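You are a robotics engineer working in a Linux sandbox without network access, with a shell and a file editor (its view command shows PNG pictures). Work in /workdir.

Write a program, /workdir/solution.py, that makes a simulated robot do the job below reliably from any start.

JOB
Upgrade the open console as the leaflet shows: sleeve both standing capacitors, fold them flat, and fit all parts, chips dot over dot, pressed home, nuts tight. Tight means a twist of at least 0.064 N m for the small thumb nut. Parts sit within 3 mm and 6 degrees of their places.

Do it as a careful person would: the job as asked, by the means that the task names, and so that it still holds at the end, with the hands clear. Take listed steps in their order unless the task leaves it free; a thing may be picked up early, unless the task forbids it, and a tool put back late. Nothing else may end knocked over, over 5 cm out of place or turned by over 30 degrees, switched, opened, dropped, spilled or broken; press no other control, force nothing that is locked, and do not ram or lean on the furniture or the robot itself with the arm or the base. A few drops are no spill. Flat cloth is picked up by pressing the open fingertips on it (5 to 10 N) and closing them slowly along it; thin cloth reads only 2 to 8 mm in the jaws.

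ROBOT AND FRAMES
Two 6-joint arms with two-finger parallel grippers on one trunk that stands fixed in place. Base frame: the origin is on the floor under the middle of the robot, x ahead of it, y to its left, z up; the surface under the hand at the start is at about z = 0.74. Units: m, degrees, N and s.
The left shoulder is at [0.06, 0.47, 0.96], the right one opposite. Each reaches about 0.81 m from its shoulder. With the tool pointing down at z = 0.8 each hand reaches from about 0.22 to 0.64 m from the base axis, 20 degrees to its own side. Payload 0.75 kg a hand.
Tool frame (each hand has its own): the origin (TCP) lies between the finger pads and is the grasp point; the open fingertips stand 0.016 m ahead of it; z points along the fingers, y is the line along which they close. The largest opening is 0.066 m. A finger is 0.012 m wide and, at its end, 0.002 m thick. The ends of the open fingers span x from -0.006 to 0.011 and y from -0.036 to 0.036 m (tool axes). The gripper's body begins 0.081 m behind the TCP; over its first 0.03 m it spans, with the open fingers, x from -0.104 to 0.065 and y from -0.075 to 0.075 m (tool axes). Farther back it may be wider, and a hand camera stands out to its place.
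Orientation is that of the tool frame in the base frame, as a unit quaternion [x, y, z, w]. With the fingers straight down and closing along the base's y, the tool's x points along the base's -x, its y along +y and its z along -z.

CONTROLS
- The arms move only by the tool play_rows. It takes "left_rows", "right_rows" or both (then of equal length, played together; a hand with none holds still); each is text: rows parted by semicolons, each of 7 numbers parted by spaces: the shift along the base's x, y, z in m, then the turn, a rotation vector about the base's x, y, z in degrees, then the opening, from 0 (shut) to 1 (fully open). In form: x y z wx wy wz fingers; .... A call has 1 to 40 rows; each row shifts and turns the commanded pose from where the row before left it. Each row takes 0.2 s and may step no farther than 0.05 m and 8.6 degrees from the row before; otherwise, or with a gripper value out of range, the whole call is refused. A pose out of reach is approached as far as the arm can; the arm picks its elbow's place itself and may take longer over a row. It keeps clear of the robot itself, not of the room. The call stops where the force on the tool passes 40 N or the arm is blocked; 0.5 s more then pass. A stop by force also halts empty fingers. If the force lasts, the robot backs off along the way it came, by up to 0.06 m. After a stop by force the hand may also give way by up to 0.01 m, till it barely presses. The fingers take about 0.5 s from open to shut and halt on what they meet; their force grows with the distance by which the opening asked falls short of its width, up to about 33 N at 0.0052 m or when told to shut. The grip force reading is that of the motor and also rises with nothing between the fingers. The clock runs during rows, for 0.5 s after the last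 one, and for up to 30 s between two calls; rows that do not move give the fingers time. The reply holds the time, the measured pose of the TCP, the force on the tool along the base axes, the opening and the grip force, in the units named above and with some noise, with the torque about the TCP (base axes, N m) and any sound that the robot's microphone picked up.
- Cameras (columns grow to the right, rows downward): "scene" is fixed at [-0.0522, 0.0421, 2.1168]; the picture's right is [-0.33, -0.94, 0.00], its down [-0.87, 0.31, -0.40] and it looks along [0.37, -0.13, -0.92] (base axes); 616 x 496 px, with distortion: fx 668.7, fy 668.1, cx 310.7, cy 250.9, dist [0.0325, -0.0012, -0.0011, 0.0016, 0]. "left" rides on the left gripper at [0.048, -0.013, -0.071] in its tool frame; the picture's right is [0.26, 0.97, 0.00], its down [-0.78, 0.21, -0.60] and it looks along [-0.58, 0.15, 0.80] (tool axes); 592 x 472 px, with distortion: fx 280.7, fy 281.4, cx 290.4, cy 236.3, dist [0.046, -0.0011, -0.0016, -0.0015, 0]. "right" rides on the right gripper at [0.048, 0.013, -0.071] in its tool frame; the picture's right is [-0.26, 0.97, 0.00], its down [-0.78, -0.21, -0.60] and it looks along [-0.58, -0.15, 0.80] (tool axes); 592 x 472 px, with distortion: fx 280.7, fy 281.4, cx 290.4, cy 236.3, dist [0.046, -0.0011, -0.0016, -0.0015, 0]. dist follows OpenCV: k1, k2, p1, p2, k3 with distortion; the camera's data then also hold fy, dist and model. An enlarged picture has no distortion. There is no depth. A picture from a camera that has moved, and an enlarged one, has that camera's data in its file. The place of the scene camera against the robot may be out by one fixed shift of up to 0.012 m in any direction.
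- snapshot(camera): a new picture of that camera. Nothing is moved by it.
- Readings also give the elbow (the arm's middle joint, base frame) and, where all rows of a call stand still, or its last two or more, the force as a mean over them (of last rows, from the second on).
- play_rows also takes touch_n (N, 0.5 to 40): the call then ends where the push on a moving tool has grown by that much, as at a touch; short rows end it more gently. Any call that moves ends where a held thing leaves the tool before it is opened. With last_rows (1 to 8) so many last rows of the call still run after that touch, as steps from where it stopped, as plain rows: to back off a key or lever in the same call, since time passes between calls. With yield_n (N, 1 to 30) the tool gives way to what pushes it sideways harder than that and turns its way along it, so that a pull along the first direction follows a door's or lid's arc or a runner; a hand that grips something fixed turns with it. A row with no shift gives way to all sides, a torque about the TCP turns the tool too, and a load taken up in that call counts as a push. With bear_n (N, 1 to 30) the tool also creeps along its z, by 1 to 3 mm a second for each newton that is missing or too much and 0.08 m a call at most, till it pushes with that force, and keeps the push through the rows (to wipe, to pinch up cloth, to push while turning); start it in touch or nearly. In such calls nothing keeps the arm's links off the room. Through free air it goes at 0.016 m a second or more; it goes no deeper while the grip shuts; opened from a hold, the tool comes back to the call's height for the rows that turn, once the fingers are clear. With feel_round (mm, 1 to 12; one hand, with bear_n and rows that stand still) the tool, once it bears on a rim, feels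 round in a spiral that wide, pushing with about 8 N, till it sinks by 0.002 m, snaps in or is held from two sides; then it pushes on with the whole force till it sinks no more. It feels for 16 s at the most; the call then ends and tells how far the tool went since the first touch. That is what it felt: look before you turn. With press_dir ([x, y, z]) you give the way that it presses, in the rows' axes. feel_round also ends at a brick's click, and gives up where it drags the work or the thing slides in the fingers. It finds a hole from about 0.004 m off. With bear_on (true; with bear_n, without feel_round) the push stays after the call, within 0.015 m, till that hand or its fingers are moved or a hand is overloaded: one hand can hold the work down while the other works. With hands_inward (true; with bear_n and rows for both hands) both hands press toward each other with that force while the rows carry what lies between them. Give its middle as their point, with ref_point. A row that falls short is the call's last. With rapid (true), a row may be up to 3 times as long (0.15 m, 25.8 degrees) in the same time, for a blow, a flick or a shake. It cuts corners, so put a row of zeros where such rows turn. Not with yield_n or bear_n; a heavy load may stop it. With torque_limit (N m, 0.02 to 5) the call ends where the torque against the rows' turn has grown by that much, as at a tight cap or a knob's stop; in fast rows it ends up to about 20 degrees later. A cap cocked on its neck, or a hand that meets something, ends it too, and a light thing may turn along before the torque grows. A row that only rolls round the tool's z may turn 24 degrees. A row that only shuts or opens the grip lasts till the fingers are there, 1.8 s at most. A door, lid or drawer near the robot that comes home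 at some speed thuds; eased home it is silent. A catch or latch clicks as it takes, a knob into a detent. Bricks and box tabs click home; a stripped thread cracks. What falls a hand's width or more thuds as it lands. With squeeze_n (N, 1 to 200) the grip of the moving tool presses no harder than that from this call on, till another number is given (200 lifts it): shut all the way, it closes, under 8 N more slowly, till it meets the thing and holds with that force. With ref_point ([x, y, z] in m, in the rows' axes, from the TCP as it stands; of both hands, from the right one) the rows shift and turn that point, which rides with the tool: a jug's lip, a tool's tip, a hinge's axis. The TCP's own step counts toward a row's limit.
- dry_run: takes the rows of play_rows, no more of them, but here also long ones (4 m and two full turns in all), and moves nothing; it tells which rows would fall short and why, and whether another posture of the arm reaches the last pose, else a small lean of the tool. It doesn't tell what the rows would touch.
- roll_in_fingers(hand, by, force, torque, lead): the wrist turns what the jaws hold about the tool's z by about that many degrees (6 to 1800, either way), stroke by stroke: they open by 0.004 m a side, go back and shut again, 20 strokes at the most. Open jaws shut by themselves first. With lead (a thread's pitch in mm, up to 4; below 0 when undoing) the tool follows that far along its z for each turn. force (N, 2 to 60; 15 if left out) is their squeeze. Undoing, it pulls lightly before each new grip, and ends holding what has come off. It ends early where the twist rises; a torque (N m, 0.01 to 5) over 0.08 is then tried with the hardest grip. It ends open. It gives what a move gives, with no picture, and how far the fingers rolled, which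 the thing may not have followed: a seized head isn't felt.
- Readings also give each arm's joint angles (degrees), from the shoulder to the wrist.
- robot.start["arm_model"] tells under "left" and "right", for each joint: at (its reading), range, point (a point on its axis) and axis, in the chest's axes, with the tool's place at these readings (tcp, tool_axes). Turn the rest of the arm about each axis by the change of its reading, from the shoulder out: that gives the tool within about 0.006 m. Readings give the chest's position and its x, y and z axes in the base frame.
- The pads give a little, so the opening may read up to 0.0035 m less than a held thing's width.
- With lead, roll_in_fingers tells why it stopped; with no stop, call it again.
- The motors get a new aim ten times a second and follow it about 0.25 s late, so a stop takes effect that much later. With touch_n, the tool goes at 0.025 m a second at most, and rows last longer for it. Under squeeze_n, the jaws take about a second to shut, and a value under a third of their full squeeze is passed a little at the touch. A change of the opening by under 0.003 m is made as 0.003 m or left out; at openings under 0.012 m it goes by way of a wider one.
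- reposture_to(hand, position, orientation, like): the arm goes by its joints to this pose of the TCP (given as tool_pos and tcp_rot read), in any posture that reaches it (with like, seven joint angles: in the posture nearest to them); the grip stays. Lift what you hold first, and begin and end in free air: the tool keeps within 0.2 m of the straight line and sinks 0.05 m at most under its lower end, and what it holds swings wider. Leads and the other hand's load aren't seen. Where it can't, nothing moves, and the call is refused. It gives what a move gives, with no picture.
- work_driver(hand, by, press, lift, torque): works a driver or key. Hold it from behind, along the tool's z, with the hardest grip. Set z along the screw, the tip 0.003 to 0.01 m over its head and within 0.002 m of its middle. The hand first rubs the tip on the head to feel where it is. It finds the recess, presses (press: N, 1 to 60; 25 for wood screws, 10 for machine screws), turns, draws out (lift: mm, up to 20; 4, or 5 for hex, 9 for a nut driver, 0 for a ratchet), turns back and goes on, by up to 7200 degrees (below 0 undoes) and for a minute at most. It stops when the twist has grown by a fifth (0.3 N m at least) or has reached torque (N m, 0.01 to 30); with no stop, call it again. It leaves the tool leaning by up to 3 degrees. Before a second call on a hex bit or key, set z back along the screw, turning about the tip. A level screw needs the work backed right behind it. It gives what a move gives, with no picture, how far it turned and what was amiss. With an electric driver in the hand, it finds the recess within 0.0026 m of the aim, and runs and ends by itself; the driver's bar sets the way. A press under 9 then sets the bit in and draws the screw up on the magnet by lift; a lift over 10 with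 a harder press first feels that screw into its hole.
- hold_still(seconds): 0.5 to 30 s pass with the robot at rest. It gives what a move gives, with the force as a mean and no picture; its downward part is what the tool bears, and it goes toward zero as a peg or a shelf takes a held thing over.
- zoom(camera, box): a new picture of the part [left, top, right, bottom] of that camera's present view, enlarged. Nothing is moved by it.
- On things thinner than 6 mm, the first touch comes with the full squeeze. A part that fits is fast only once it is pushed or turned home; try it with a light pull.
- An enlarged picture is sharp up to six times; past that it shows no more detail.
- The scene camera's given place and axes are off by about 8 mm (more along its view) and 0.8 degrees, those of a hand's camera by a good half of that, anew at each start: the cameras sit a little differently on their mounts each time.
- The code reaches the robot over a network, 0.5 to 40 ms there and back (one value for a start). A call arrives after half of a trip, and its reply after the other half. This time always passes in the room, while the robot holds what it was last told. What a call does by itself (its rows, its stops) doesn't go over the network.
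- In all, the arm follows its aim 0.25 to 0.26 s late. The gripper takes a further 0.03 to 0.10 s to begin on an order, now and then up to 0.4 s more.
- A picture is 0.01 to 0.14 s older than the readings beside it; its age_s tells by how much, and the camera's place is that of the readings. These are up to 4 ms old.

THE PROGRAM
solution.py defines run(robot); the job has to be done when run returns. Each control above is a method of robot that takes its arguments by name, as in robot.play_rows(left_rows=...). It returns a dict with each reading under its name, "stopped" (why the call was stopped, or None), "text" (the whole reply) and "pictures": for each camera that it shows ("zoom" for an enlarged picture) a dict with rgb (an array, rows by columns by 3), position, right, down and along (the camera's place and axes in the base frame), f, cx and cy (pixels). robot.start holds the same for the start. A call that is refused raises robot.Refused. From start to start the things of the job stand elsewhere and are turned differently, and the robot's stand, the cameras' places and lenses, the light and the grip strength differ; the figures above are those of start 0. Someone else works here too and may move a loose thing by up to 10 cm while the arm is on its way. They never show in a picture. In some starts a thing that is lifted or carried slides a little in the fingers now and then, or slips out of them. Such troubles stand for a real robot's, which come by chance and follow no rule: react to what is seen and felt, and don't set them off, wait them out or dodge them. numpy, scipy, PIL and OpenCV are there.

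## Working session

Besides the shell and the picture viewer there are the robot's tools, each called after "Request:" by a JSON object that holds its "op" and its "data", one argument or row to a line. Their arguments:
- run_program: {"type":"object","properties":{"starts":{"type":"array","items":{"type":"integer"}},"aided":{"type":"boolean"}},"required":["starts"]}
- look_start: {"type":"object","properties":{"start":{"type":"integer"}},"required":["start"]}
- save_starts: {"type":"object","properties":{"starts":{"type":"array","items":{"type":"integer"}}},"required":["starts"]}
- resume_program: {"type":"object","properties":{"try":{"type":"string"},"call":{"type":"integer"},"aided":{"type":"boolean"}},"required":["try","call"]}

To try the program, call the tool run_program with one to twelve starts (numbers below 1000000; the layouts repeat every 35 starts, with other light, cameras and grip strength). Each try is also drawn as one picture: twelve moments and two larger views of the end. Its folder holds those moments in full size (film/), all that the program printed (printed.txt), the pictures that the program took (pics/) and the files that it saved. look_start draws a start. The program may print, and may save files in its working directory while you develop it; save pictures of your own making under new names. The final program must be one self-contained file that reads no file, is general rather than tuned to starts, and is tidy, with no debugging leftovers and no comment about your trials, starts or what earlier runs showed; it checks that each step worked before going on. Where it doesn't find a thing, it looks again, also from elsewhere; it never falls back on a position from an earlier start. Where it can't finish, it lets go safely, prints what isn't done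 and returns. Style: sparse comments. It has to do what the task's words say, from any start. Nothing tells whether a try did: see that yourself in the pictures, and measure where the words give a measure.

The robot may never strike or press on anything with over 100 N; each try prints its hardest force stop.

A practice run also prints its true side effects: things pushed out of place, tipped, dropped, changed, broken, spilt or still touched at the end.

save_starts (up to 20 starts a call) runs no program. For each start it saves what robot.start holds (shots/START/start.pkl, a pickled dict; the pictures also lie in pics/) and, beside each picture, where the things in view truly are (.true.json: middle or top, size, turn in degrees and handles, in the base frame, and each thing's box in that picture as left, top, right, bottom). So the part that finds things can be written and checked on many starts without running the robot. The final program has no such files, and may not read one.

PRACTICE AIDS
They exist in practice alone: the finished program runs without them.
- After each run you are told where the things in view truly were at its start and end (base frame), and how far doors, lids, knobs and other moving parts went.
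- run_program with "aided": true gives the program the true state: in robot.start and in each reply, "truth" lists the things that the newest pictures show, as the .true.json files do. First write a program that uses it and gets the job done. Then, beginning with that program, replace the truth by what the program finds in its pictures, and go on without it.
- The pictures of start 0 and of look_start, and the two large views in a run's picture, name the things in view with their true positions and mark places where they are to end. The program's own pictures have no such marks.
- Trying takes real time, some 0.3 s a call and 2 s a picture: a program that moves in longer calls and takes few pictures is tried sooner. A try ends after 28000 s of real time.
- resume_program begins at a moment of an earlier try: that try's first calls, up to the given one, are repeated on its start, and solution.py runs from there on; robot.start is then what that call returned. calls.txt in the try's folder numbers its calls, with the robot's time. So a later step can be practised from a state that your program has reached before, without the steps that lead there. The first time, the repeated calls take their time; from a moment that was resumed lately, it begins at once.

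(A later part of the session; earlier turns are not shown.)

```bash
cd /workdir; tail -n 62 src/g_paint.py | cut -c1-220; sed -n 22,32p src/g_paint.py; cat src/b_shape.py
```

```text
                M = settle(kind, turned(kind, guess.pose, turn), terrain, False)[0]
                middle, top = apply(M, kind.middle), apply(M, kind.outer)[:, 2].max()
                above = 0.5 * (middle[2] + top) - point[2] - 6
                fits.append(self.weigh(kind, shift((eye - middle) * [1, 1, 0] * above / (eye[2] - middle[2])) @ M, 7))
        better = []
        for fit in strongest([f for f in fits if f.likeness > -0.2], 0.0, 8):
            kind = fit.kind
            fit = max([self.weigh(kind, turned(kind, fit.pose, turn), 3) for turn in (-7, 0, 7)], key=lambda f: f.worth)
            if fit.likeness > -0.1:
                better += [self.weigh(kind, M, 2) for M in settle(kind, fit.pose, terrain)]
        fits = [self.polish(fit.kind, fit.pose) for fit in strongest([f for f in better if f.likeness > 0.02], 0.0, 5)]
        fits += self.trace(expected, terrain) if expected else []
        return [f for f in fits if f.likeness > 0.1 and f.worth > 30 and in_view(self.view, f) > 0.5]


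def in_view(view, part):
    return view.free(view.project(apply(part.pose, part.kind.skin))).mean()


def mark_shows(view, kind, M):
    """Whether a chip's dot, or the bore of a standing nut or spacer, is where M has it; None where the view can't tell."""
    eye = apply(inv(M), view.camera[:3, 3])
    marks = [p for p in kind.shape.pieces if p.paint in ('dot', 'hole') and angle(eye, p.facing * EZ) < (62 if p.tone > 0 else 45) * DEG]
    if not marks or kind not in (*CHIPS, NUT, SPACER):
        return None
    ring = spin(2, np.arange(12) * 30 * DEG) @ EX
    u = view.project(apply(M, marks[0].middle + np.array([(0.8 if kind in CHIPS else 1.4) * ring, 3.4 * ring])))
    if not view.free(u[0]).all():
        return None
    inside, outside = sample(view.soft(0.7), u)[..., 2 if kind in CHIPS else 0] + 10
    STAT.append((kind.name, np.sort(inside)[2] / np.median(outside), np.sort(outside)[2] / np.median(outside), np.sort(inside)[2] / np.sort(outside)[1]))  #dev
    return bool(np.sort(inside)[2] > 1.2 * np.median(outside) if kind in CHIPS else np.sort(inside)[2] < 0.85 * np.sort(outside)[1])


def turned(kind, M, degrees):
    middle = apply(M, kind.hull[0].middle)
    return shift(middle) @ pose(rot(EZ, degrees * DEG)) @ shift(-middle) @ M


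def strongest(fits, share, most):
    """Leaves out the fits that have many better ones, or a far better one, in their place."""
    worth, radius = np.array([f.worth for f in fits]), np.array([f.kind.radius for f in fits])
    middles = np.array([f.middle[:2] for f in fits])
    rivals = [worth[(norm(middles - at) < 0.5 * radius) & (worth > f.worth)] for f, at in zip(fits, middles)]
    return [f for f, better in zip(fits, rivals) if len(better) < most and f.worth > share * better.max(initial=0) - 300 * (share == 0)]


def overlap(a, b):
    """The share of the smaller of two lying parts that the other covers, seen from above."""
    A, B = (cv2.convexHull(apply(p.pose, p.kind.outer)[:, :2].astype(np.float32)) for p in (a, b))
    return cv2.intersectConvexConvex(A, B)[0] / min(cv2.contourArea(A), cv2.contourArea(B))


def share_out(fits, wanted):
    """The fits that best make up the wanted kinds, with no two in one place."""
    places = []
    for fit in sorted(fits, key=lambda f: -f.worth):
        place = next((p for p in places if overlap(p[0], fit) > 0.35), None)
        places.append([fit]) if place is None else place.append(fit)
    table = [[next((f for f in place if f.kind is kind), None) for kind in wanted] for place in places]
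    worth = np.array([[f.worth if f else 0 for f in row] for row in table]).reshape(len(places), len(wanted))
    return [table[i][j] for i, j in zip(*linear_sum_assignment(-worth)) if table[i][j]]


def paint_map(shape, view, M):
    """The paints that the view shows of a shape, numbered from one, and the pixel where that map starts."""
    eye, u = apply(inv(M), view.camera[:3, 3]), view.project(apply(M, corners(shape.lo, shape.hi)))
    size = np.array(view.blocked.shape[::-1])
    corner = np.clip(u.min(0), 0, size - 1).astype(int)
    canvas = np.zeros((np.clip(u.max(0) + 2, corner + 1, size).astype(int) - corner)[::-1], np.uint8)
    pieces = [p for p in shape.pieces if p.paint and (not p.flat or (eye - p.middle)[p.axis] * p.facing > 0)]
    for p in sorted(pieces, key=lambda p: 1 if p.flat else -norm(p.middle - eye)):
        view.fill(canvas, M, p.points, list(PAINTS).index(p.paint) + 1, corner)
from a_base import *


# ---------------------------------------------------------------- shapes and pictures

def corners(lo, hi):
    return np.array([[x, y, z] for x in (lo[0], hi[0]) for y in (lo[1], hi[1]) for z in (lo[2], hi[2])], float)


def lattice(lo, hi, step):
    """Points on the faces of a box."""
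    axes = [np.linspace(a, b, int(np.ceil((b - a) / step)) + 1) for a, b in zip(lo, hi)]
    P = np.stack(np.meshgrid(*axes), -1).reshape(-1, 3)
    return P[np.any((P <= np.array(lo) + 1e-6) | (P >= np.array(hi) - 1e-6), 1)]


class Piece:
    """A box or a cylinder; with no thickness along its axis, a marking on a face.

    tone is +1 where it is brighter than what lies round it, -1 where darker and 0 where either.
    """

    def __init__(self, lo, hi, tone=0, paint=None, axis=2, round_=False, facing=1, weight=1.0, corner=0.0):
        self.lo, self.hi = np.array(lo, float), np.array(hi, float)
        self.tone, self.paint, self.axis, self.round = tone, paint, axis, round_
        self.facing, self.weight, self.corner = facing, weight, corner
        self.flat, self.middle = self.hi[axis] - self.lo[axis] < 1e-6, (self.lo + self.hi) / 2
        self.points = corners(self.lo, self.hi)
        if round_:
            square = (self.points - self.middle) * np.where(np.arange(3) != axis, 0.5 ** 0.5, 1)
            self.points = np.concatenate([square @ rot(np.eye(3)[axis], k * 22.5 * DEG) for k in range(4)]) + self.middle

    def skin(self):
        P = lattice(self.lo, self.hi, 3) - self.middle
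        if self.round:
            across = np.arange(3) != self.axis
            P[:, across] *= np.minimum((self.hi - self.middle)[across] / (norm(P[:, across])[:, None] + 1e-9), 1)
        return P + self.middle

    def placed(self, M, weight):
        """A copy, moved by a pose that keeps its sides about parallel to the axes."""
        R = np.round(M[:3, :3])
        middle, half = apply(M, self.middle), np.abs(R) @ (self.hi - self.lo) / 2
        axis = int(np.argmax(np.abs(R[:, self.axis])))
        return Piece(middle - half, middle + half, self.tone, self.paint, axis, self.round,
                     self.facing * int(R[axis, self.axis]), self.weight * weight, self.corner)


def box(x, y, z, *args, **kw):
    spans = [s if np.ndim(s) else (-s / 2, s / 2) for s in (x, y, z)]
    return Piece([s[0] for s in spans], [s[1] for s in spans], *args, **kw)


def span(middle, size):
    return middle - size / 2, middle + size / 2


def rod(a, b, diameter, ends, *args, axis=2, **kw):
    spans = [span(a, diameter), span(b, diameter)]
    spans.insert(axis, ends if np.ndim(ends) else (ends, ends))
    return box(*spans, *args, axis=axis, round_=True, **kw)


class Shape:
    """Points along the edges of a set of pieces, and which of them an eye sees."""

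    def __init__(self, pieces, step=1.5, most=40):
        self.pieces, self.step, self.most = pieces, step, most
        rows = []
        for k, p in enumerate(pieces):
            if p.weight:
                rows += [np.r_[row, k] for row in (self._rims(p) if p.round else self._borders(p))]
        rows = np.array(rows)
        self.point, self.along, self.face_a, self.face_b = (rows[:, i:i + 3] for i in (0, 3, 6, 9))
        self.owner = rows[:, 12].astype(int)
        self.tone = np.array([p.tone for p in pieces])
        self.weight = np.array([p.weight for p in pieces])
        self.flat = np.array([p.flat for p in pieces])
        self.size = np.array([np.sort(p.hi - p.lo)[1] for p in pieces])
        self.solids = [p for p, size in zip(pieces, self.size) if size > 1.9 and not p.flat]
        self.lo = np.min([p.lo for p in pieces], 0)
        self.hi = np.max([p.hi for p in pieces], 0)

    def _borders(self, p):
        E = np.eye(3)
        for i in range(3):
            j, k = (i + 1) % 3, (i + 2) % 3
            if j == p.axis:
                j, k = k, j
            margin = p.corner if i != p.axis else 0
            length = p.hi[i] - p.lo[i] - 2 * margin
            if length < 0.5:
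                continue
            n = int(np.clip(length / self.step, 1, self.most))
            for sj in (-1, 1):
                for sk in ((p.facing,) if p.flat else (-1, 1)):
                    at = p.middle + (sj * E[j] + sk * E[k]) * (p.hi - p.lo) / 2
                    if i == p.axis:
                        at -= (sj * E[j] + sk * E[k]) * p.corner * 0.2
                    for s in (np.arange(n) + 0.5) / n - 0.5:
                        yield np.r_[at + s * length * E[i], E[i], sk * E[k], sj * E[j]]

    def _rims(self, p):
        E = np.eye(3)
        i, j, k = p.axis, (p.axis + 1) % 3, (p.axis + 2) % 3
        radius = (p.hi[j] - p.lo[j]) / 2
        n = 4 * int(np.clip(np.ceil(1.6 * radius / self.step), 1, 10))
        for si in ((p.facing,) if p.flat else (-1, 1)):
            for a in (np.arange(n) + 0.5) * 2 * np.pi / n:
                out = np.cos(a) * E[j] + np.sin(a) * E[k]
                at = p.middle + si * E[i] * (p.hi - p.lo) / 2 + radius * out
                yield np.r_[at, np.cross(E[i], out), si * E[i], out]

    def hides(self, eye, points, margin=0.0):
        """Which of the points lie behind a solid piece, seen from the eye."""
        hidden = np.zeros(len(points), bool)
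        ray = eye - points
        ray[np.abs(ray) < 1e-6] = 1e-6
        start = 0.25 / norm(ray)
        for p in self.solids:
            grow = margin - 0.04
            a, b = (p.lo - grow - points) / ray, (p.hi + grow - points) / ray
            near, far = np.minimum(a, b), np.maximum(a, b)
            enter = np.maximum(np.maximum(near[:, 0], near[:, 1]), np.maximum(near[:, 2], start))
            leave = np.minimum(np.minimum(far[:, 0], far[:, 1]), np.minimum(far[:, 2], 1))
            hit = enter < leave
            if p.round and hit.any():
                across = [i for i in range(3) if i != p.axis]
                o, d = (points[hit] - p.middle)[:, across], ray[hit][:, across]
                t = np.clip(-np.sum(o * d, 1) / np.sum(d * d, 1), enter[hit], leave[hit])
                hit[hit] = norm(o + t[:, None] * d) < (p.hi - p.lo)[across[0]] / 2 + grow
            hidden |= hit
        return hidden

    def edges(self, eye, keep=None):
        """Seen edge points: place, direction, way out of the piece, tone, weight, size and piece."""
        ray = unit(eye - self.point)
        a, b = np.sum(ray * self.face_a, 1), np.sum(ray * self.face_b, 1)
        flat = self.flat[self.owner]
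        seen = np.where(flat, a > 0.2, np.maximum(a, b) > 0.02)
        crease = ~flat & (np.minimum(a, b) > 0.02)
        out = np.where((flat | (a > b))[:, None], self.face_b, self.face_a)
        parts = [(self.point[seen], self.along[seen], out[seen], crease[seen], self.owner[seen])]
        for k, p in enumerate(self.pieces):
            if p.round and not p.flat and p.weight:
                axis, middle = np.eye(3)[p.axis], p.middle
                length, radius = (p.hi - p.lo) @ axis, (p.hi - p.lo)[p.axis - 1] / 2
                to_eye = (eye - middle) * (1 - axis)
                c = radius / (norm(to_eye) + 1e-9)
                if c < 0.9:
                    n = max(1, int(length / self.step))
                    run = ((np.arange(n) + 0.5) / n - 0.5)[:, None] * length * axis + middle
                    for side in (-1, 1):
                        o = c * unit(to_eye) + side * np.sqrt(1 - c * c) * np.cross(axis, unit(to_eye))
                        parts.append((run + radius * o, np.tile(axis, (n, 1)), np.tile(o, (n, 1)),
                                      np.zeros(n, bool), np.full(n, k)))
        P, along, out, crease, owner = (np.concatenate(c) for c in zip(*parts))
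        use = np.arange(len(P)) if keep is None else np.flatnonzero(keep(P))
        use = use[~self.hides(eye, P[use])]
        crease, owner = crease[use], owner[use]
        return (P[use], along[use], out[use], np.where(crease, 0, self.tone[owner]),
                self.weight[owner] * np.where(crease, 0.35, 1), self.size[owner], owner)


class View:
    """A picture without distortion, with the camera's pose and a mask of what is in the way."""

    def __init__(self, picture, camera):
        self.rgb = np.asarray(picture['rgb'])
        self.f, self.middle = picture['f'], np.array([picture['cx'], picture['cy']])
        self.camera = camera
        self.blocked = np.zeros(self.rgb.shape[:2], np.uint8)
        self._soft = {}

    def soft(self, sigma):
        sigma = 2 ** (round(2 * np.log2(max(sigma, 0.7))) / 2)
        if sigma not in self._soft:
            self._soft[sigma] = cv2.GaussianBlur(self.rgb.astype(np.float32), (0, 0), sigma)
        return self._soft[sigma]

    def shrunk(self, share):
        rgb = cv2.resize(self.rgb, None, fx=share, fy=share, interpolation=cv2.INTER_AREA)
        cx, cy = (self.middle + 0.5) * share - 0.5
        small = View({'rgb': rgb, 'f': self.f * share, 'cx': cx, 'cy': cy}, self.camera)
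        small.blocked = cv2.resize(self.blocked, rgb.shape[1::-1], interpolation=cv2.INTER_NEAREST)
        return small

    def pixel(self, c):
        return c[..., :2] / np.maximum(c[..., 2:], 1.0) * self.f + self.middle

    def project(self, P):
        return self.pixel(apply(inv(self.camera), P))

    def rays(self, u):
        flat = (np.asarray(u, float) - self.middle) / self.f
        return np.concatenate([flat, np.ones_like(flat[..., :1])], -1) @ self.camera[:3, :3].T

    def on_level(self, u, z):
        d, eye = self.rays(u), self.camera[:3, 3]
        return eye + d * (z - eye[2]) / np.minimum(d[..., 2:], -0.05)

    def fill(self, canvas, M, points, value, corner=(0, 0)):
        """Paints the outline of a convex body onto a canvas that starts at the given pixel."""
        c = (apply(M, points) - self.camera[:3, 3]) @ self.camera[:3, :3]
        if c[:, 2].min() < 10:
            a, b = c[c[:, 2] >= 10][:, None], c[c[:, 2] < 10]
            c = np.r_[a[:, 0], (a + (b - a) * (a[..., 2:] - 10) / (a - b)[..., 2:]).reshape(-1, 3)]
        if len(c):
            u = np.round(8 * (self.pixel(c) - corner)).astype(np.int32)
            cv2.fillConvexPoly(canvas, cv2.convexHull(u), value, cv2.LINE_8, 3)

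    def free(self, u, border=3):
        h, w = self.blocked.shape
        x, y = u[..., 0], u[..., 1]
        inside = (x > border) & (x < w - 1 - border) & (y > border) & (y < h - 1 - border)
        return inside & (self.blocked[np.clip(y, 0, h - 1).astype(int), np.clip(x, 0, w - 1).astype(int)] == 0)


def sample(image, u):
    u = u.astype(np.float32)
    return cv2.remap(image, u[..., 0], u[..., 1], cv2.INTER_LINEAR, borderMode=cv2.BORDER_REPLICATE)


def project_edges(view, local, P, along, out):
    """Pixels of edge points and their outward normals in the picture; local is the shape's pose in the camera."""
    c = apply(local, P)
    u = view.pixel(c)
    t = unit(view.pixel(c + 0.1 * along @ local[:3, :3].T) - u)
    n = np.c_[t[:, 1], -t[:, 0]]
    n *= np.where(np.sum((view.pixel(c + 0.1 * out @ local[:3, :3].T) - u) * n, 1) < 0, -1, 1)[:, None]
    return c, u, n


def find_steps(view, u, n, tone, stride, reach=6):
    """Offsets along n, in pixels, and strengths of the three clearest steps in colour near each point."""
    d = np.arange(-reach - 2, reach + 3) * stride
    line = u[:, None] + d[None, :, None] * n[:, None]
    aside = 1.3 * stride * np.c_[n[:, 1], -n[:, 0]][:, None]
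    image = view.soft(0.7 * stride)
    v = (sample(image, line) + sample(image, line + aside) + sample(image, line - aside)) / 3
    g = v[:, :-2] - v[:, 2:]
    size = np.sqrt(np.mean(g * g, 2))
    mean = (v[:, :-2] + v[:, 2:]) / 2
    contrast = np.sqrt(np.mean((g / (0.7 * mean + 0.3 * mean.mean(2, keepdims=True) + 14)) ** 2, 2))[:, 1:-1]
    contrast *= np.where(g[:, 1:-1].sum(2) * tone[:, None] < 0, 0.2, 1)
    a, b, c = size[:, :-2], size[:, 1:-1], size[:, 2:]
    strength = np.where((b >= a) & (b > c), contrast ** 2 / (contrast ** 2 + 0.09 ** 2), 0)
    offset = d[2:-2] + stride * 0.5 * (a - c) / np.minimum(a - 2 * b + c, -1e-6)
    rank = np.argsort(-strength * (1 + contrast), 1)[:, :3]
    return np.take_along_axis(offset, rank, 1), np.take_along_axis(strength, rank, 1)


class Fit:
    def __init__(self, M, score=0.0, seen=0.0, info=None):
        self.pose, self.score, self.seen = M, score, seen
        self.info = np.zeros((6, 6)) if info is None else info


def stiffness(mm, degrees):
    """Information matrix of a pose that is known to so many mm and degrees."""
    return np.diag(1 / np.r_[np.broadcast_to(mm, 3), np.broadcast_to(degrees, 3) * DEG] ** 2)


def fit_edges(shape, view, M, reach, prior=None, anchor=None, finest=1.0, screens=()):
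    """Moves the pose M until the shape's edges lie on the picture's, searching within reach pixels at first.

    prior (in the shape's axes) holds the pose near anchor. screens are (shape, pose) that may hide it.
    """
    anchor = M if anchor is None else anchor
    prior = stiffness(30, 30) if prior is None else prior
    to_camera = inv(view.camera)
    strides = [max(reach / 6, finest)]
    while strides[-1] > finest:
        strides.append(max(strides[-1] / 1.8, finest))
    result = Fit(M)
    for stride in [strides[0]] + strides + [finest]:
        local = to_camera @ M
        P, along, out, tone, weight, size, owner = shape.edges(
            inv(local)[:3, 3], lambda P: view.free(view.pixel(apply(local, P))))
        c, u, n = project_edges(view, local, P, along, out)
        use = size * view.f / c[:, 2] > (2.5 * stride if stride > finest else 1.0)
        for other, place in screens:
            use &= ~other.hides(apply(inv(place), view.camera[:3, 3]), apply(inv(place) @ M, P), 0.5)
        if use.sum() < 8:
            return Fit(M)
        P, tone, weight, c, u, n, owner = (v[use] for v in (P, tone, weight, c, u, n, owner))
        offset, strength = find_steps(view, u, n, tone, stride)
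        pull = np.c_[n, -np.sum(n * c[:, :2], 1) / c[:, 2]] * view.f / c[:, 2:] @ local[:3, :3]
        J = np.c_[pull, np.cross(P, pull)]
        off_anchor, x = untwist(inv(anchor) @ M), np.zeros(6)
        for sigma in np.array([3.5, 2.5, 1.7, 1.2, 0.9]) * stride:
            w = strength * np.exp(-0.5 * ((offset - (J @ x)[:, None]) / sigma) ** 2)
            total = w.sum(1) + 1e-9
            trust = weight * total / (total + 0.15) / (3 * stride) ** 2
            info = J.T * trust @ J
            x = np.linalg.solve(info + prior, J.T @ (trust * np.sum(w * offset, 1) / total) - prior @ off_anchor)
        M = M @ twist(x)
        support = np.max(strength * np.exp(-0.5 * ((offset - (J @ x)[:, None]) / (1.2 * stride)) ** 2), 1)
        result = Fit(M, weight @ support / weight.sum(), weight.sum(), info)
    return result


class Matcher:
    """Slides outlines over a coarse map of a picture's steps in colour."""

    WAYS = 16

    def __init__(self, view, stride, pad=60):
        self.view, self.stride = view, max(stride, 1.0)
        h, w = view.blocked.shape
        grid = np.stack(np.meshgrid(np.arange(w / self.stride), np.arange(h / self.stride)), -1) * self.stride
        image = sample(view.soft(0.6 * self.stride), grid)
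        mean = cv2.blur(image, (3, 3))
        scale = 0.7 * mean + 0.3 * mean.mean(2, keepdims=True) + 14
        gx, gy = (cv2.Sobel(image, cv2.CV_32F, *d, ksize=3, scale=0.25) / scale for d in ((1, 0), (0, 1)))
        xx, xy, yy = np.mean(gx * gx, 2), np.mean(gx * gy, 2), np.mean(gy * gy, 2)
        free, total, (dx, dy) = view.free(grid), xx + yy + 1e-9, (gx.sum(2), gy.sum(2))
        self.pad, (h, w) = pad, free.shape
        self.maps = np.full((3, self.WAYS, h + 2 * pad, w + 2 * pad), 51, np.uint8)
        inner = self.maps[..., pad:pad + h, pad:pad + w]
        for k in range(self.WAYS // 2):
            c, s = float(np.cos(2 * np.pi * k / self.WAYS)), float(np.sin(2 * np.pi * k / self.WAYS))
            square = c * c * xx + 2 * c * s * xy + s * s * yy
            step = np.where(free, square / (square + 0.1 ** 2) * np.square(square / total), 0.25)
            weak, falls = np.where(free, 0.2 * step, step), c * dx + s * dy < 0
            for tone, seen in enumerate((np.where(falls, weak, step), step, np.where(falls, step, weak))):
                inner[tone, k] = inner[2 - tone, k + self.WAYS // 2] = np.uint8(255 * seen + 0.5)

    def way(self, n):
        return np.round(np.arctan2(n[..., 1], n[..., 0]) / (2 * np.pi) * self.WAYS).astype(int) % self.WAYS

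    def support(self, u, n, tone):
        at = np.clip(np.round(u / self.stride).astype(int) + self.pad, 0, np.array(self.maps.shape[:1:-1]) - 1)
        return self.maps[tone + 1, self.way(n), at[..., 1], at[..., 0]] / 255

    def match(self, shape, M, radius, level=True):
        """The best place for the shape within radius of M, and its score; level keeps its height."""
        view = self.view
        local = inv(view.camera) @ M
        P, along, out, tone, weight, size, _ = shape.edges(inv(local)[:3, 3])
        c, u, n = project_edges(view, local, P, along, out)
        middle = apply(M, (shape.lo + shape.hi) / 2)
        depth = max(apply(inv(view.camera), middle)[2], 10)
        use = size * view.f / depth > 1.5 * self.stride
        r = int(np.clip(radius * view.f / depth / self.stride, 1, self.pad // 2 - 1))
        if use.sum() < 6:
            return 0.0, M
        h, w = self.maps.shape[2:]
        at = np.clip(np.round(u[use] / self.stride).astype(int) + self.pad, r, [w - 1 - r, h - 1 - r])
        first = (((tone[use] + 1) * self.WAYS + self.way(n[use])) * h + at[:, 1]) * w + at[:, 0]
        dy, dx = np.mgrid[-r:r + 1, -r:r + 1].reshape(2, -1)
        score = weight[use] @ self.maps.ravel()[first[:, None] + dy * w + dx] / (255 * weight[use].sum())
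        k = np.argmax(score * (1 - 0.1 * (dx * dx + dy * dy) / r ** 2))
        u = view.project(middle) + self.stride * np.array([dx[k], dy[k]])
        there = view.on_level(u, middle[2]) if level else view.camera[:3, 3] + depth * view.rays(u)
        return score[k], shift(there - middle) @ M


def track(shape, view, M, radius, prior, turns=(0,), screens=(), level=True, grain=0.8):
    """Finds a shape that lies within radius of M, turned about the vertical by about one of the given angles."""
    middle = apply(M, (shape.lo + shape.hi) / 2)
    matcher = Matcher(view, max(grain, radius / 25) * view.f / max(apply(inv(view.camera), middle)[2], 50))
    found = [matcher.match(shape, shift(middle) @ pose(rot(EZ, t * DEG)) @ shift(-middle) @ M, radius, level) for t in turns]
    return fit_edges(shape, view, max(found, key=lambda f: f[0])[1], 2.5 * matcher.stride, prior, screens=screens)
```

```bash
cd /workdir; cat dev/lk.py dev/t36.py; cat dev/lg.sh dev/pm.sh; ls runs | tail -n 14
```

```text
"""bench state and view for a 'look' record or any picture of a run"""
import sys; sys.path[:0]=['/workdir/dev','/workdir/src']
from dv import *
from aid import *
import re
@functools.lru_cache(None)
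def info(run):
    V=views(run);L=open(f'/workdir/runs/{run}/log.txt').read()
    steps=[(int(a),int(b)) for a,b in re.findall(r'\[(\d+) \d+s\] STEP (\d+) [a-z ]+ True',L)]
    folds=[int(a) for a in re.findall(r'\[(\d+) \d+s\] fold ',L)]
    return {v['n']:v for v in V if 'cam' in v},[v for v in V if v.get('tag')=='look'],steps,folds
def bench_at(run,n):
    cams,looks,steps,folds=info(run)
    st=min(looks,key=lambda l:abs(l['n']-n)+(0 if l['seen']==n else .5)+1000*(l['seen']!=n and any(m['seen']==n for m in looks)))
    b=offline(int(run.split('start')[1])%35 if int(run.split('start')[1])%35<20 else 0);b.loose=[];b.console,b.tray,b.mat=st['console'],st['tray'],st['mat']
    b.folded=[sum(f<n for f in folds)>k for k in(0,1)]
    for at,k in steps:
        if at<=n:
            p=Part(STEPS[k][0],None);p.seat=shift(STEPS[k][1])
            if k<2 and b.folded[k]: p.seat=b.capacitor(k)@shift(0,0,2)
            p.pose=b.console@p.seat;b.fitted.append(p)
    return b,view_of(run,cams[n]),st
def brief(p): return f'{p.kind.name[:8]} {np.round(p.middle).astype(int)} up{p.pose[2,2]:.2f} w{p.worth:.0f} l{p.likeness:.2f}{"D" if p.dotted else ""}'
def sheet(ims,out,cols=4,size=(370,295)):
    ims=[cv2.resize(i,size,interpolation=cv2.INTER_AREA) for i in ims];ims+=[ims[0]*0]*(-len(ims)%cols)
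    cv2.imwrite(out,np.vstack([np.hstack(ims[i:i+cols]) for i in range(0,len(ims),cols)]))
def bright(v): return np.ascontiguousarray((255*(v.rgb[...,::-1]/255.)**.75).astype(np.uint8))
import sys; sys.path[:0]=['/workdir/dev','/workdir/src']
from lk import *
from j_job import *
CASES=[('013_start7',BOOT,(616,210),(74,77,1275)),('013_start1',MEMORY,(297,292),(68,83,1444,1447,1512,1752))]
ims=[]
for run,kind,xy,ns in CASES:
  for n in ns:
    b,view,st=bench_at(run,n);P=np.r_[xy,FLOOR]
    s=Sight(b,view,P);land=b.terrain(bare=True)
    # brute force
    best=[]
    for lie in(1,):
      for h in range(0,360,12):
        M=pose(rot(EZ,h*DEG),(*xy,TABLE))@kind.lies[lie]
        best.append(track(kind.shape,view,M,9,about_middle(kind,M,(3,3,1),(3,3,6)),grain=.5))
    f=max(best,key=lambda f:f.score);p=s.judge(kind,f);w=s.weigh(kind,f.pose)
    print(run,n,'true',brief(p),'score %.2f seen %.0f'%(f.score,f.seen),'weigh',brief(w),'area %.0f'%w.area,'w7',brief(s.weigh(kind,f.pose,7)))
    g=[x for x in s.guesses(kind,P,40) if norm((x.middle-p.middle)[:2])<15]
    print('   guesses',[brief(x)+' %.0f'%(turn_between(kind,x.pose,p.pose)/DEG) for x in g])
    print('   parts',[brief(x) for x in s.parts([kind],P,40,land)])
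    im=bright(view);L=inv(view.camera)@f.pose;im2=im.copy()
    for u in view.pixel(apply(L,kind.shape.edges(inv(L)[:3,3])[0])): cv2.circle(im2,tuple((u*16).astype(int)),4,(0,255,255),-1,cv2.LINE_AA,4)
    u=view.project(p.middle);h=30*s.scale;A=np.array([[150/h,0,150-u[0]*150/h],[0,150/h,150-u[1]*150/h]])
    ims.append(cv2.warpAffine(im2,A,(300,300),flags=cv2.INTER_CUBIC))
sheet(ims,'/tmp/m.png',4,(300,300))
#!/bin/bash
# lg.sh RUN a b [grep -v pattern]
awk -v a=$2 -v b=$3 '{n=substr($1,2)+0} /^\[/{ok=(n>=a&&n<=b)} ok' /workdir/runs/$1/log.txt | grep -v "${4:-^$}" | sed 's/  */ /g; s/ [0-9]*s\]/]/' | cut -c1-${W:-170}
#!/bin/bash
# pm.sh RUN a b [cols scale pattern]
cd /workdir; python3 mont.py /tmp/m.png ${4:-4} ${5:-0.62} $(ls runs/$1/dbg/*.jpg | grep "${6:-jpg}" | awk -F/ -v a=$2 -v b=$3 '{n=substr($NF,1,4)+0} n>=a&&n<=b')
012_start0
012_start13
012_start2
012_start5
013_start1
013_start13
013_start14
013_start15
013_start3
013_start4
013_start5
013_start6
013_start7
013_start8
```

```bash
cd /workdir; W=200 dev/lg.sh 013_start15 1480 1700 'descend\|twist' | head -n 90
```

```text
[1480] STEP 7 upgrade card True
[1480] plan thumb nut right final 0.63 0.14 0.17 0.32 tip [3. 0. 5.12] z [-0.13 0. -0.99] y [-0. -1. -0.]
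[1483] confirm thumb nut 0.58 [ 0.37 -0.19 1.03 -0.29 -1.13 5.98] own 293.42 1.38 [('thumb nut', 106), ('thumb nut', 163)] False
[1486] refit thumb nut 0.46 [ 0.32 0.08 0.42 -0.19 -0.31 -0.01]
[1490] at grasp 5.88 [ 0.25 0.81 -1.44]
[1491] gripped 13.8 13.0 13.7
[1495] held 0.53 73.25 [-0.62 0.12 -0.12 0.24 -0.6 -0.17] 13.8
[1496] console 0.74 414.07 [ 0.69 0.28 -0.12 0.05 -0.24 -0.08]
[1499] held 0.54 72.25 [-0.4 0.21 -0.41 0.08 -0.12 -0.19] 13.8
[1500] console 0.74 382.31 [-0. -0.07 0.01 -0.06 -0.17 -0.04]
[1503] feel 6.5 [ 0.13 -0.46 5.33] 1.93 3.0
[1504] feel 4.5 [ 0.28 -0.45 5.41] 4.02 6.2
[1505] sway 1 4.5 [-0.14 0.17 1.62]
[1506] feel 2.5 [-0.14 0.17 1.62] 2.22 9.0
[1507] feel 0.5 [0. 0.22 1.57] 4.17 11.0
[1507] left thumb nut 1.57
[1513] held 0.36 59.6 [ 0.7 -0.05 0.27 -0.12 -7.96 0.08] 13.4
[1514] console 0.74 467.89 [-0.47 -0.28 -0.43 -0.2 0.23 -0.01]
[1514] seen at [-1.48 0.39 5.92]
[1515] stayed behind thumb nut 0.0
[1523] console 0.71 359.69 [-0.03 -0.57 0.49 -0.04 -0.14 0.28]
[1528] stroke 0.0 [-0.46 -0.86 4.29] 14.0 drift [-1.57 -0.7 -0.06]
[1533] console 0.66 305.82 [ 0.52 -1.25 0. -0.02 -0.25 0.45]
[1536] stroke 300.0 [-0.42 -1.5 2.8 ] 14.0 drift [-2.96 -1.1 -0.14]
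[1541] console 0.67 307.75 [ 0.29 -0.29 0.1 -0.02 -0.25 0.29]
[1544] stroke 600.0 [-0.45 -1.42 6.27] 14.0 drift [-3.34 -1.26 -0.13]
[1549] console 0.67 318.3 [-0.23 -0.14 0.17 0.03 -0.17 -0.05]
[1553] stroke 900.0 [ 0.12 -3.44 1.25] 14.0 drift [-3.48 -0.93 -0.03]
[1558] console 0.67 315.75 [-0.49 1.55 0.14 0.1 -0.3 -0.72]
[1563] stroke 1200.0 [-0.22 -0.03 9.67] 13.8 drift [-1.74 -0.19 0. ]
[1565] TROUBLE stopped in row 10 (right hand): the held thing left the tool; the commanded pose is now the measured one
[1571] console 0.81 983.14 [-0. -0. -0.1 0.01 -0.07 0. ]
[1574] console 0.72 367.4 [ 0.03 0.93 -0.04 -0. -0.12 -0.04]
[1580] stroke 1200.0 [-0.34 -0.89 2.54] 13.6 drift [-1.26 -0.08 -0.09]
[1585] console 0.69 302.18 [ 0.88 -1.1 -0.17 -0.02 -0.23 0.52]
[1588] stroke 1500.0 [ 0.23 -2.98 3.96] 14.2 drift [-2.54 -0.86 -0.33]
[1590] TROUBLE stopped in row 16 (right hand): the held thing left the tool; the commanded pose is now the measured one
[1596] console 0.82 971.44 [-0.01 -0.01 -0.25 -0.01 0.04 0.01]
[1600] console 0.69 370.46 [ 0.3 0.47 -0.15 -0.09 -0.07 0.01]
[1604] stroke 1500.0 [ 0.38 -1.01 1.98] 13.6 drift [ 5.85 11.83 -0.17]
[1606] TROUBLE stopped in row 14 (right hand): the held thing left the tool; the commanded pose is now the measured one
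[1612] console 0.78 1143.52 [ 0. -0. -0.3 -0.01 -0.04 0. ]
[1616] console 0.69 366.38 [ 0.16 0.3 -0.22 -0.14 -0.05 -0.03]
[1620] stroke 1500.0 [ 0.35 -1.03 3.22] 13.4 drift [ 5.38 10.67 -0.22]
[1622] TROUBLE stopped in row 9 (right hand): the held thing left the tool; the commanded pose is now the measured one
[1628] console 0.81 1072.31 [-0. 0. -0.15 -0.04 -0.16 -0. ]
[1631] console 0.72 371.93 [-0.2 0.6 0.01 -0.1 -0. -0.04]
[1636] stroke 1500.0 [ 0.04 -0.79 6.37] 14.0 drift [-2.67 -1.36 0.01]
[1638] TROUBLE stopped in row 8 (right hand): the held thing left the tool; the commanded pose is now the measured one
[1644] console 0.8 1120.98 [-0. -0. -0.27 0.03 -0.13 -0. ]
[1647] console 0.71 378.78 [-0.25 -0.26 0.01 -0.08 -0.02 -0.01]
[1652] stroke 1500.0 [ 0.01 -2.38 0.88] 14.2 drift [-0.66 2.27 0.01]
[1654] TROUBLE stopped in row 12 (right hand): the held thing left the tool; the commanded pose is now the measured one
[1660] console 0.8 1048.98 [-0. 0. -0.17 -0.06 -0.13 -0. ]
[1663] console 0.73 366.25 [ 0.15 0.67 -0.17 -0.12 -0.1 -0.04]
[1667] stroke 1500.0 [-0.02 -1.53 3.4 ] 14.4 drift [-10.87 -8.31 -0.2 ]
[1669] TROUBLE stopped in row 8 (right hand): the held thing left the tool; the commanded pose is now the measured one
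[1669] STEP 8 thumb nut False
[1669] STEP 9 thumb nut False
[1669] STEP 10 graphics chip False
[1675] console 0.77 1131.48 [-0.01 -0. -0.27 0.02 -0.22 -0. ]
[1677] END ['fit the thumb nut', 'fit the thumb nut', 'fit the graphics chip'] cpu 872 s, 367 MB
```

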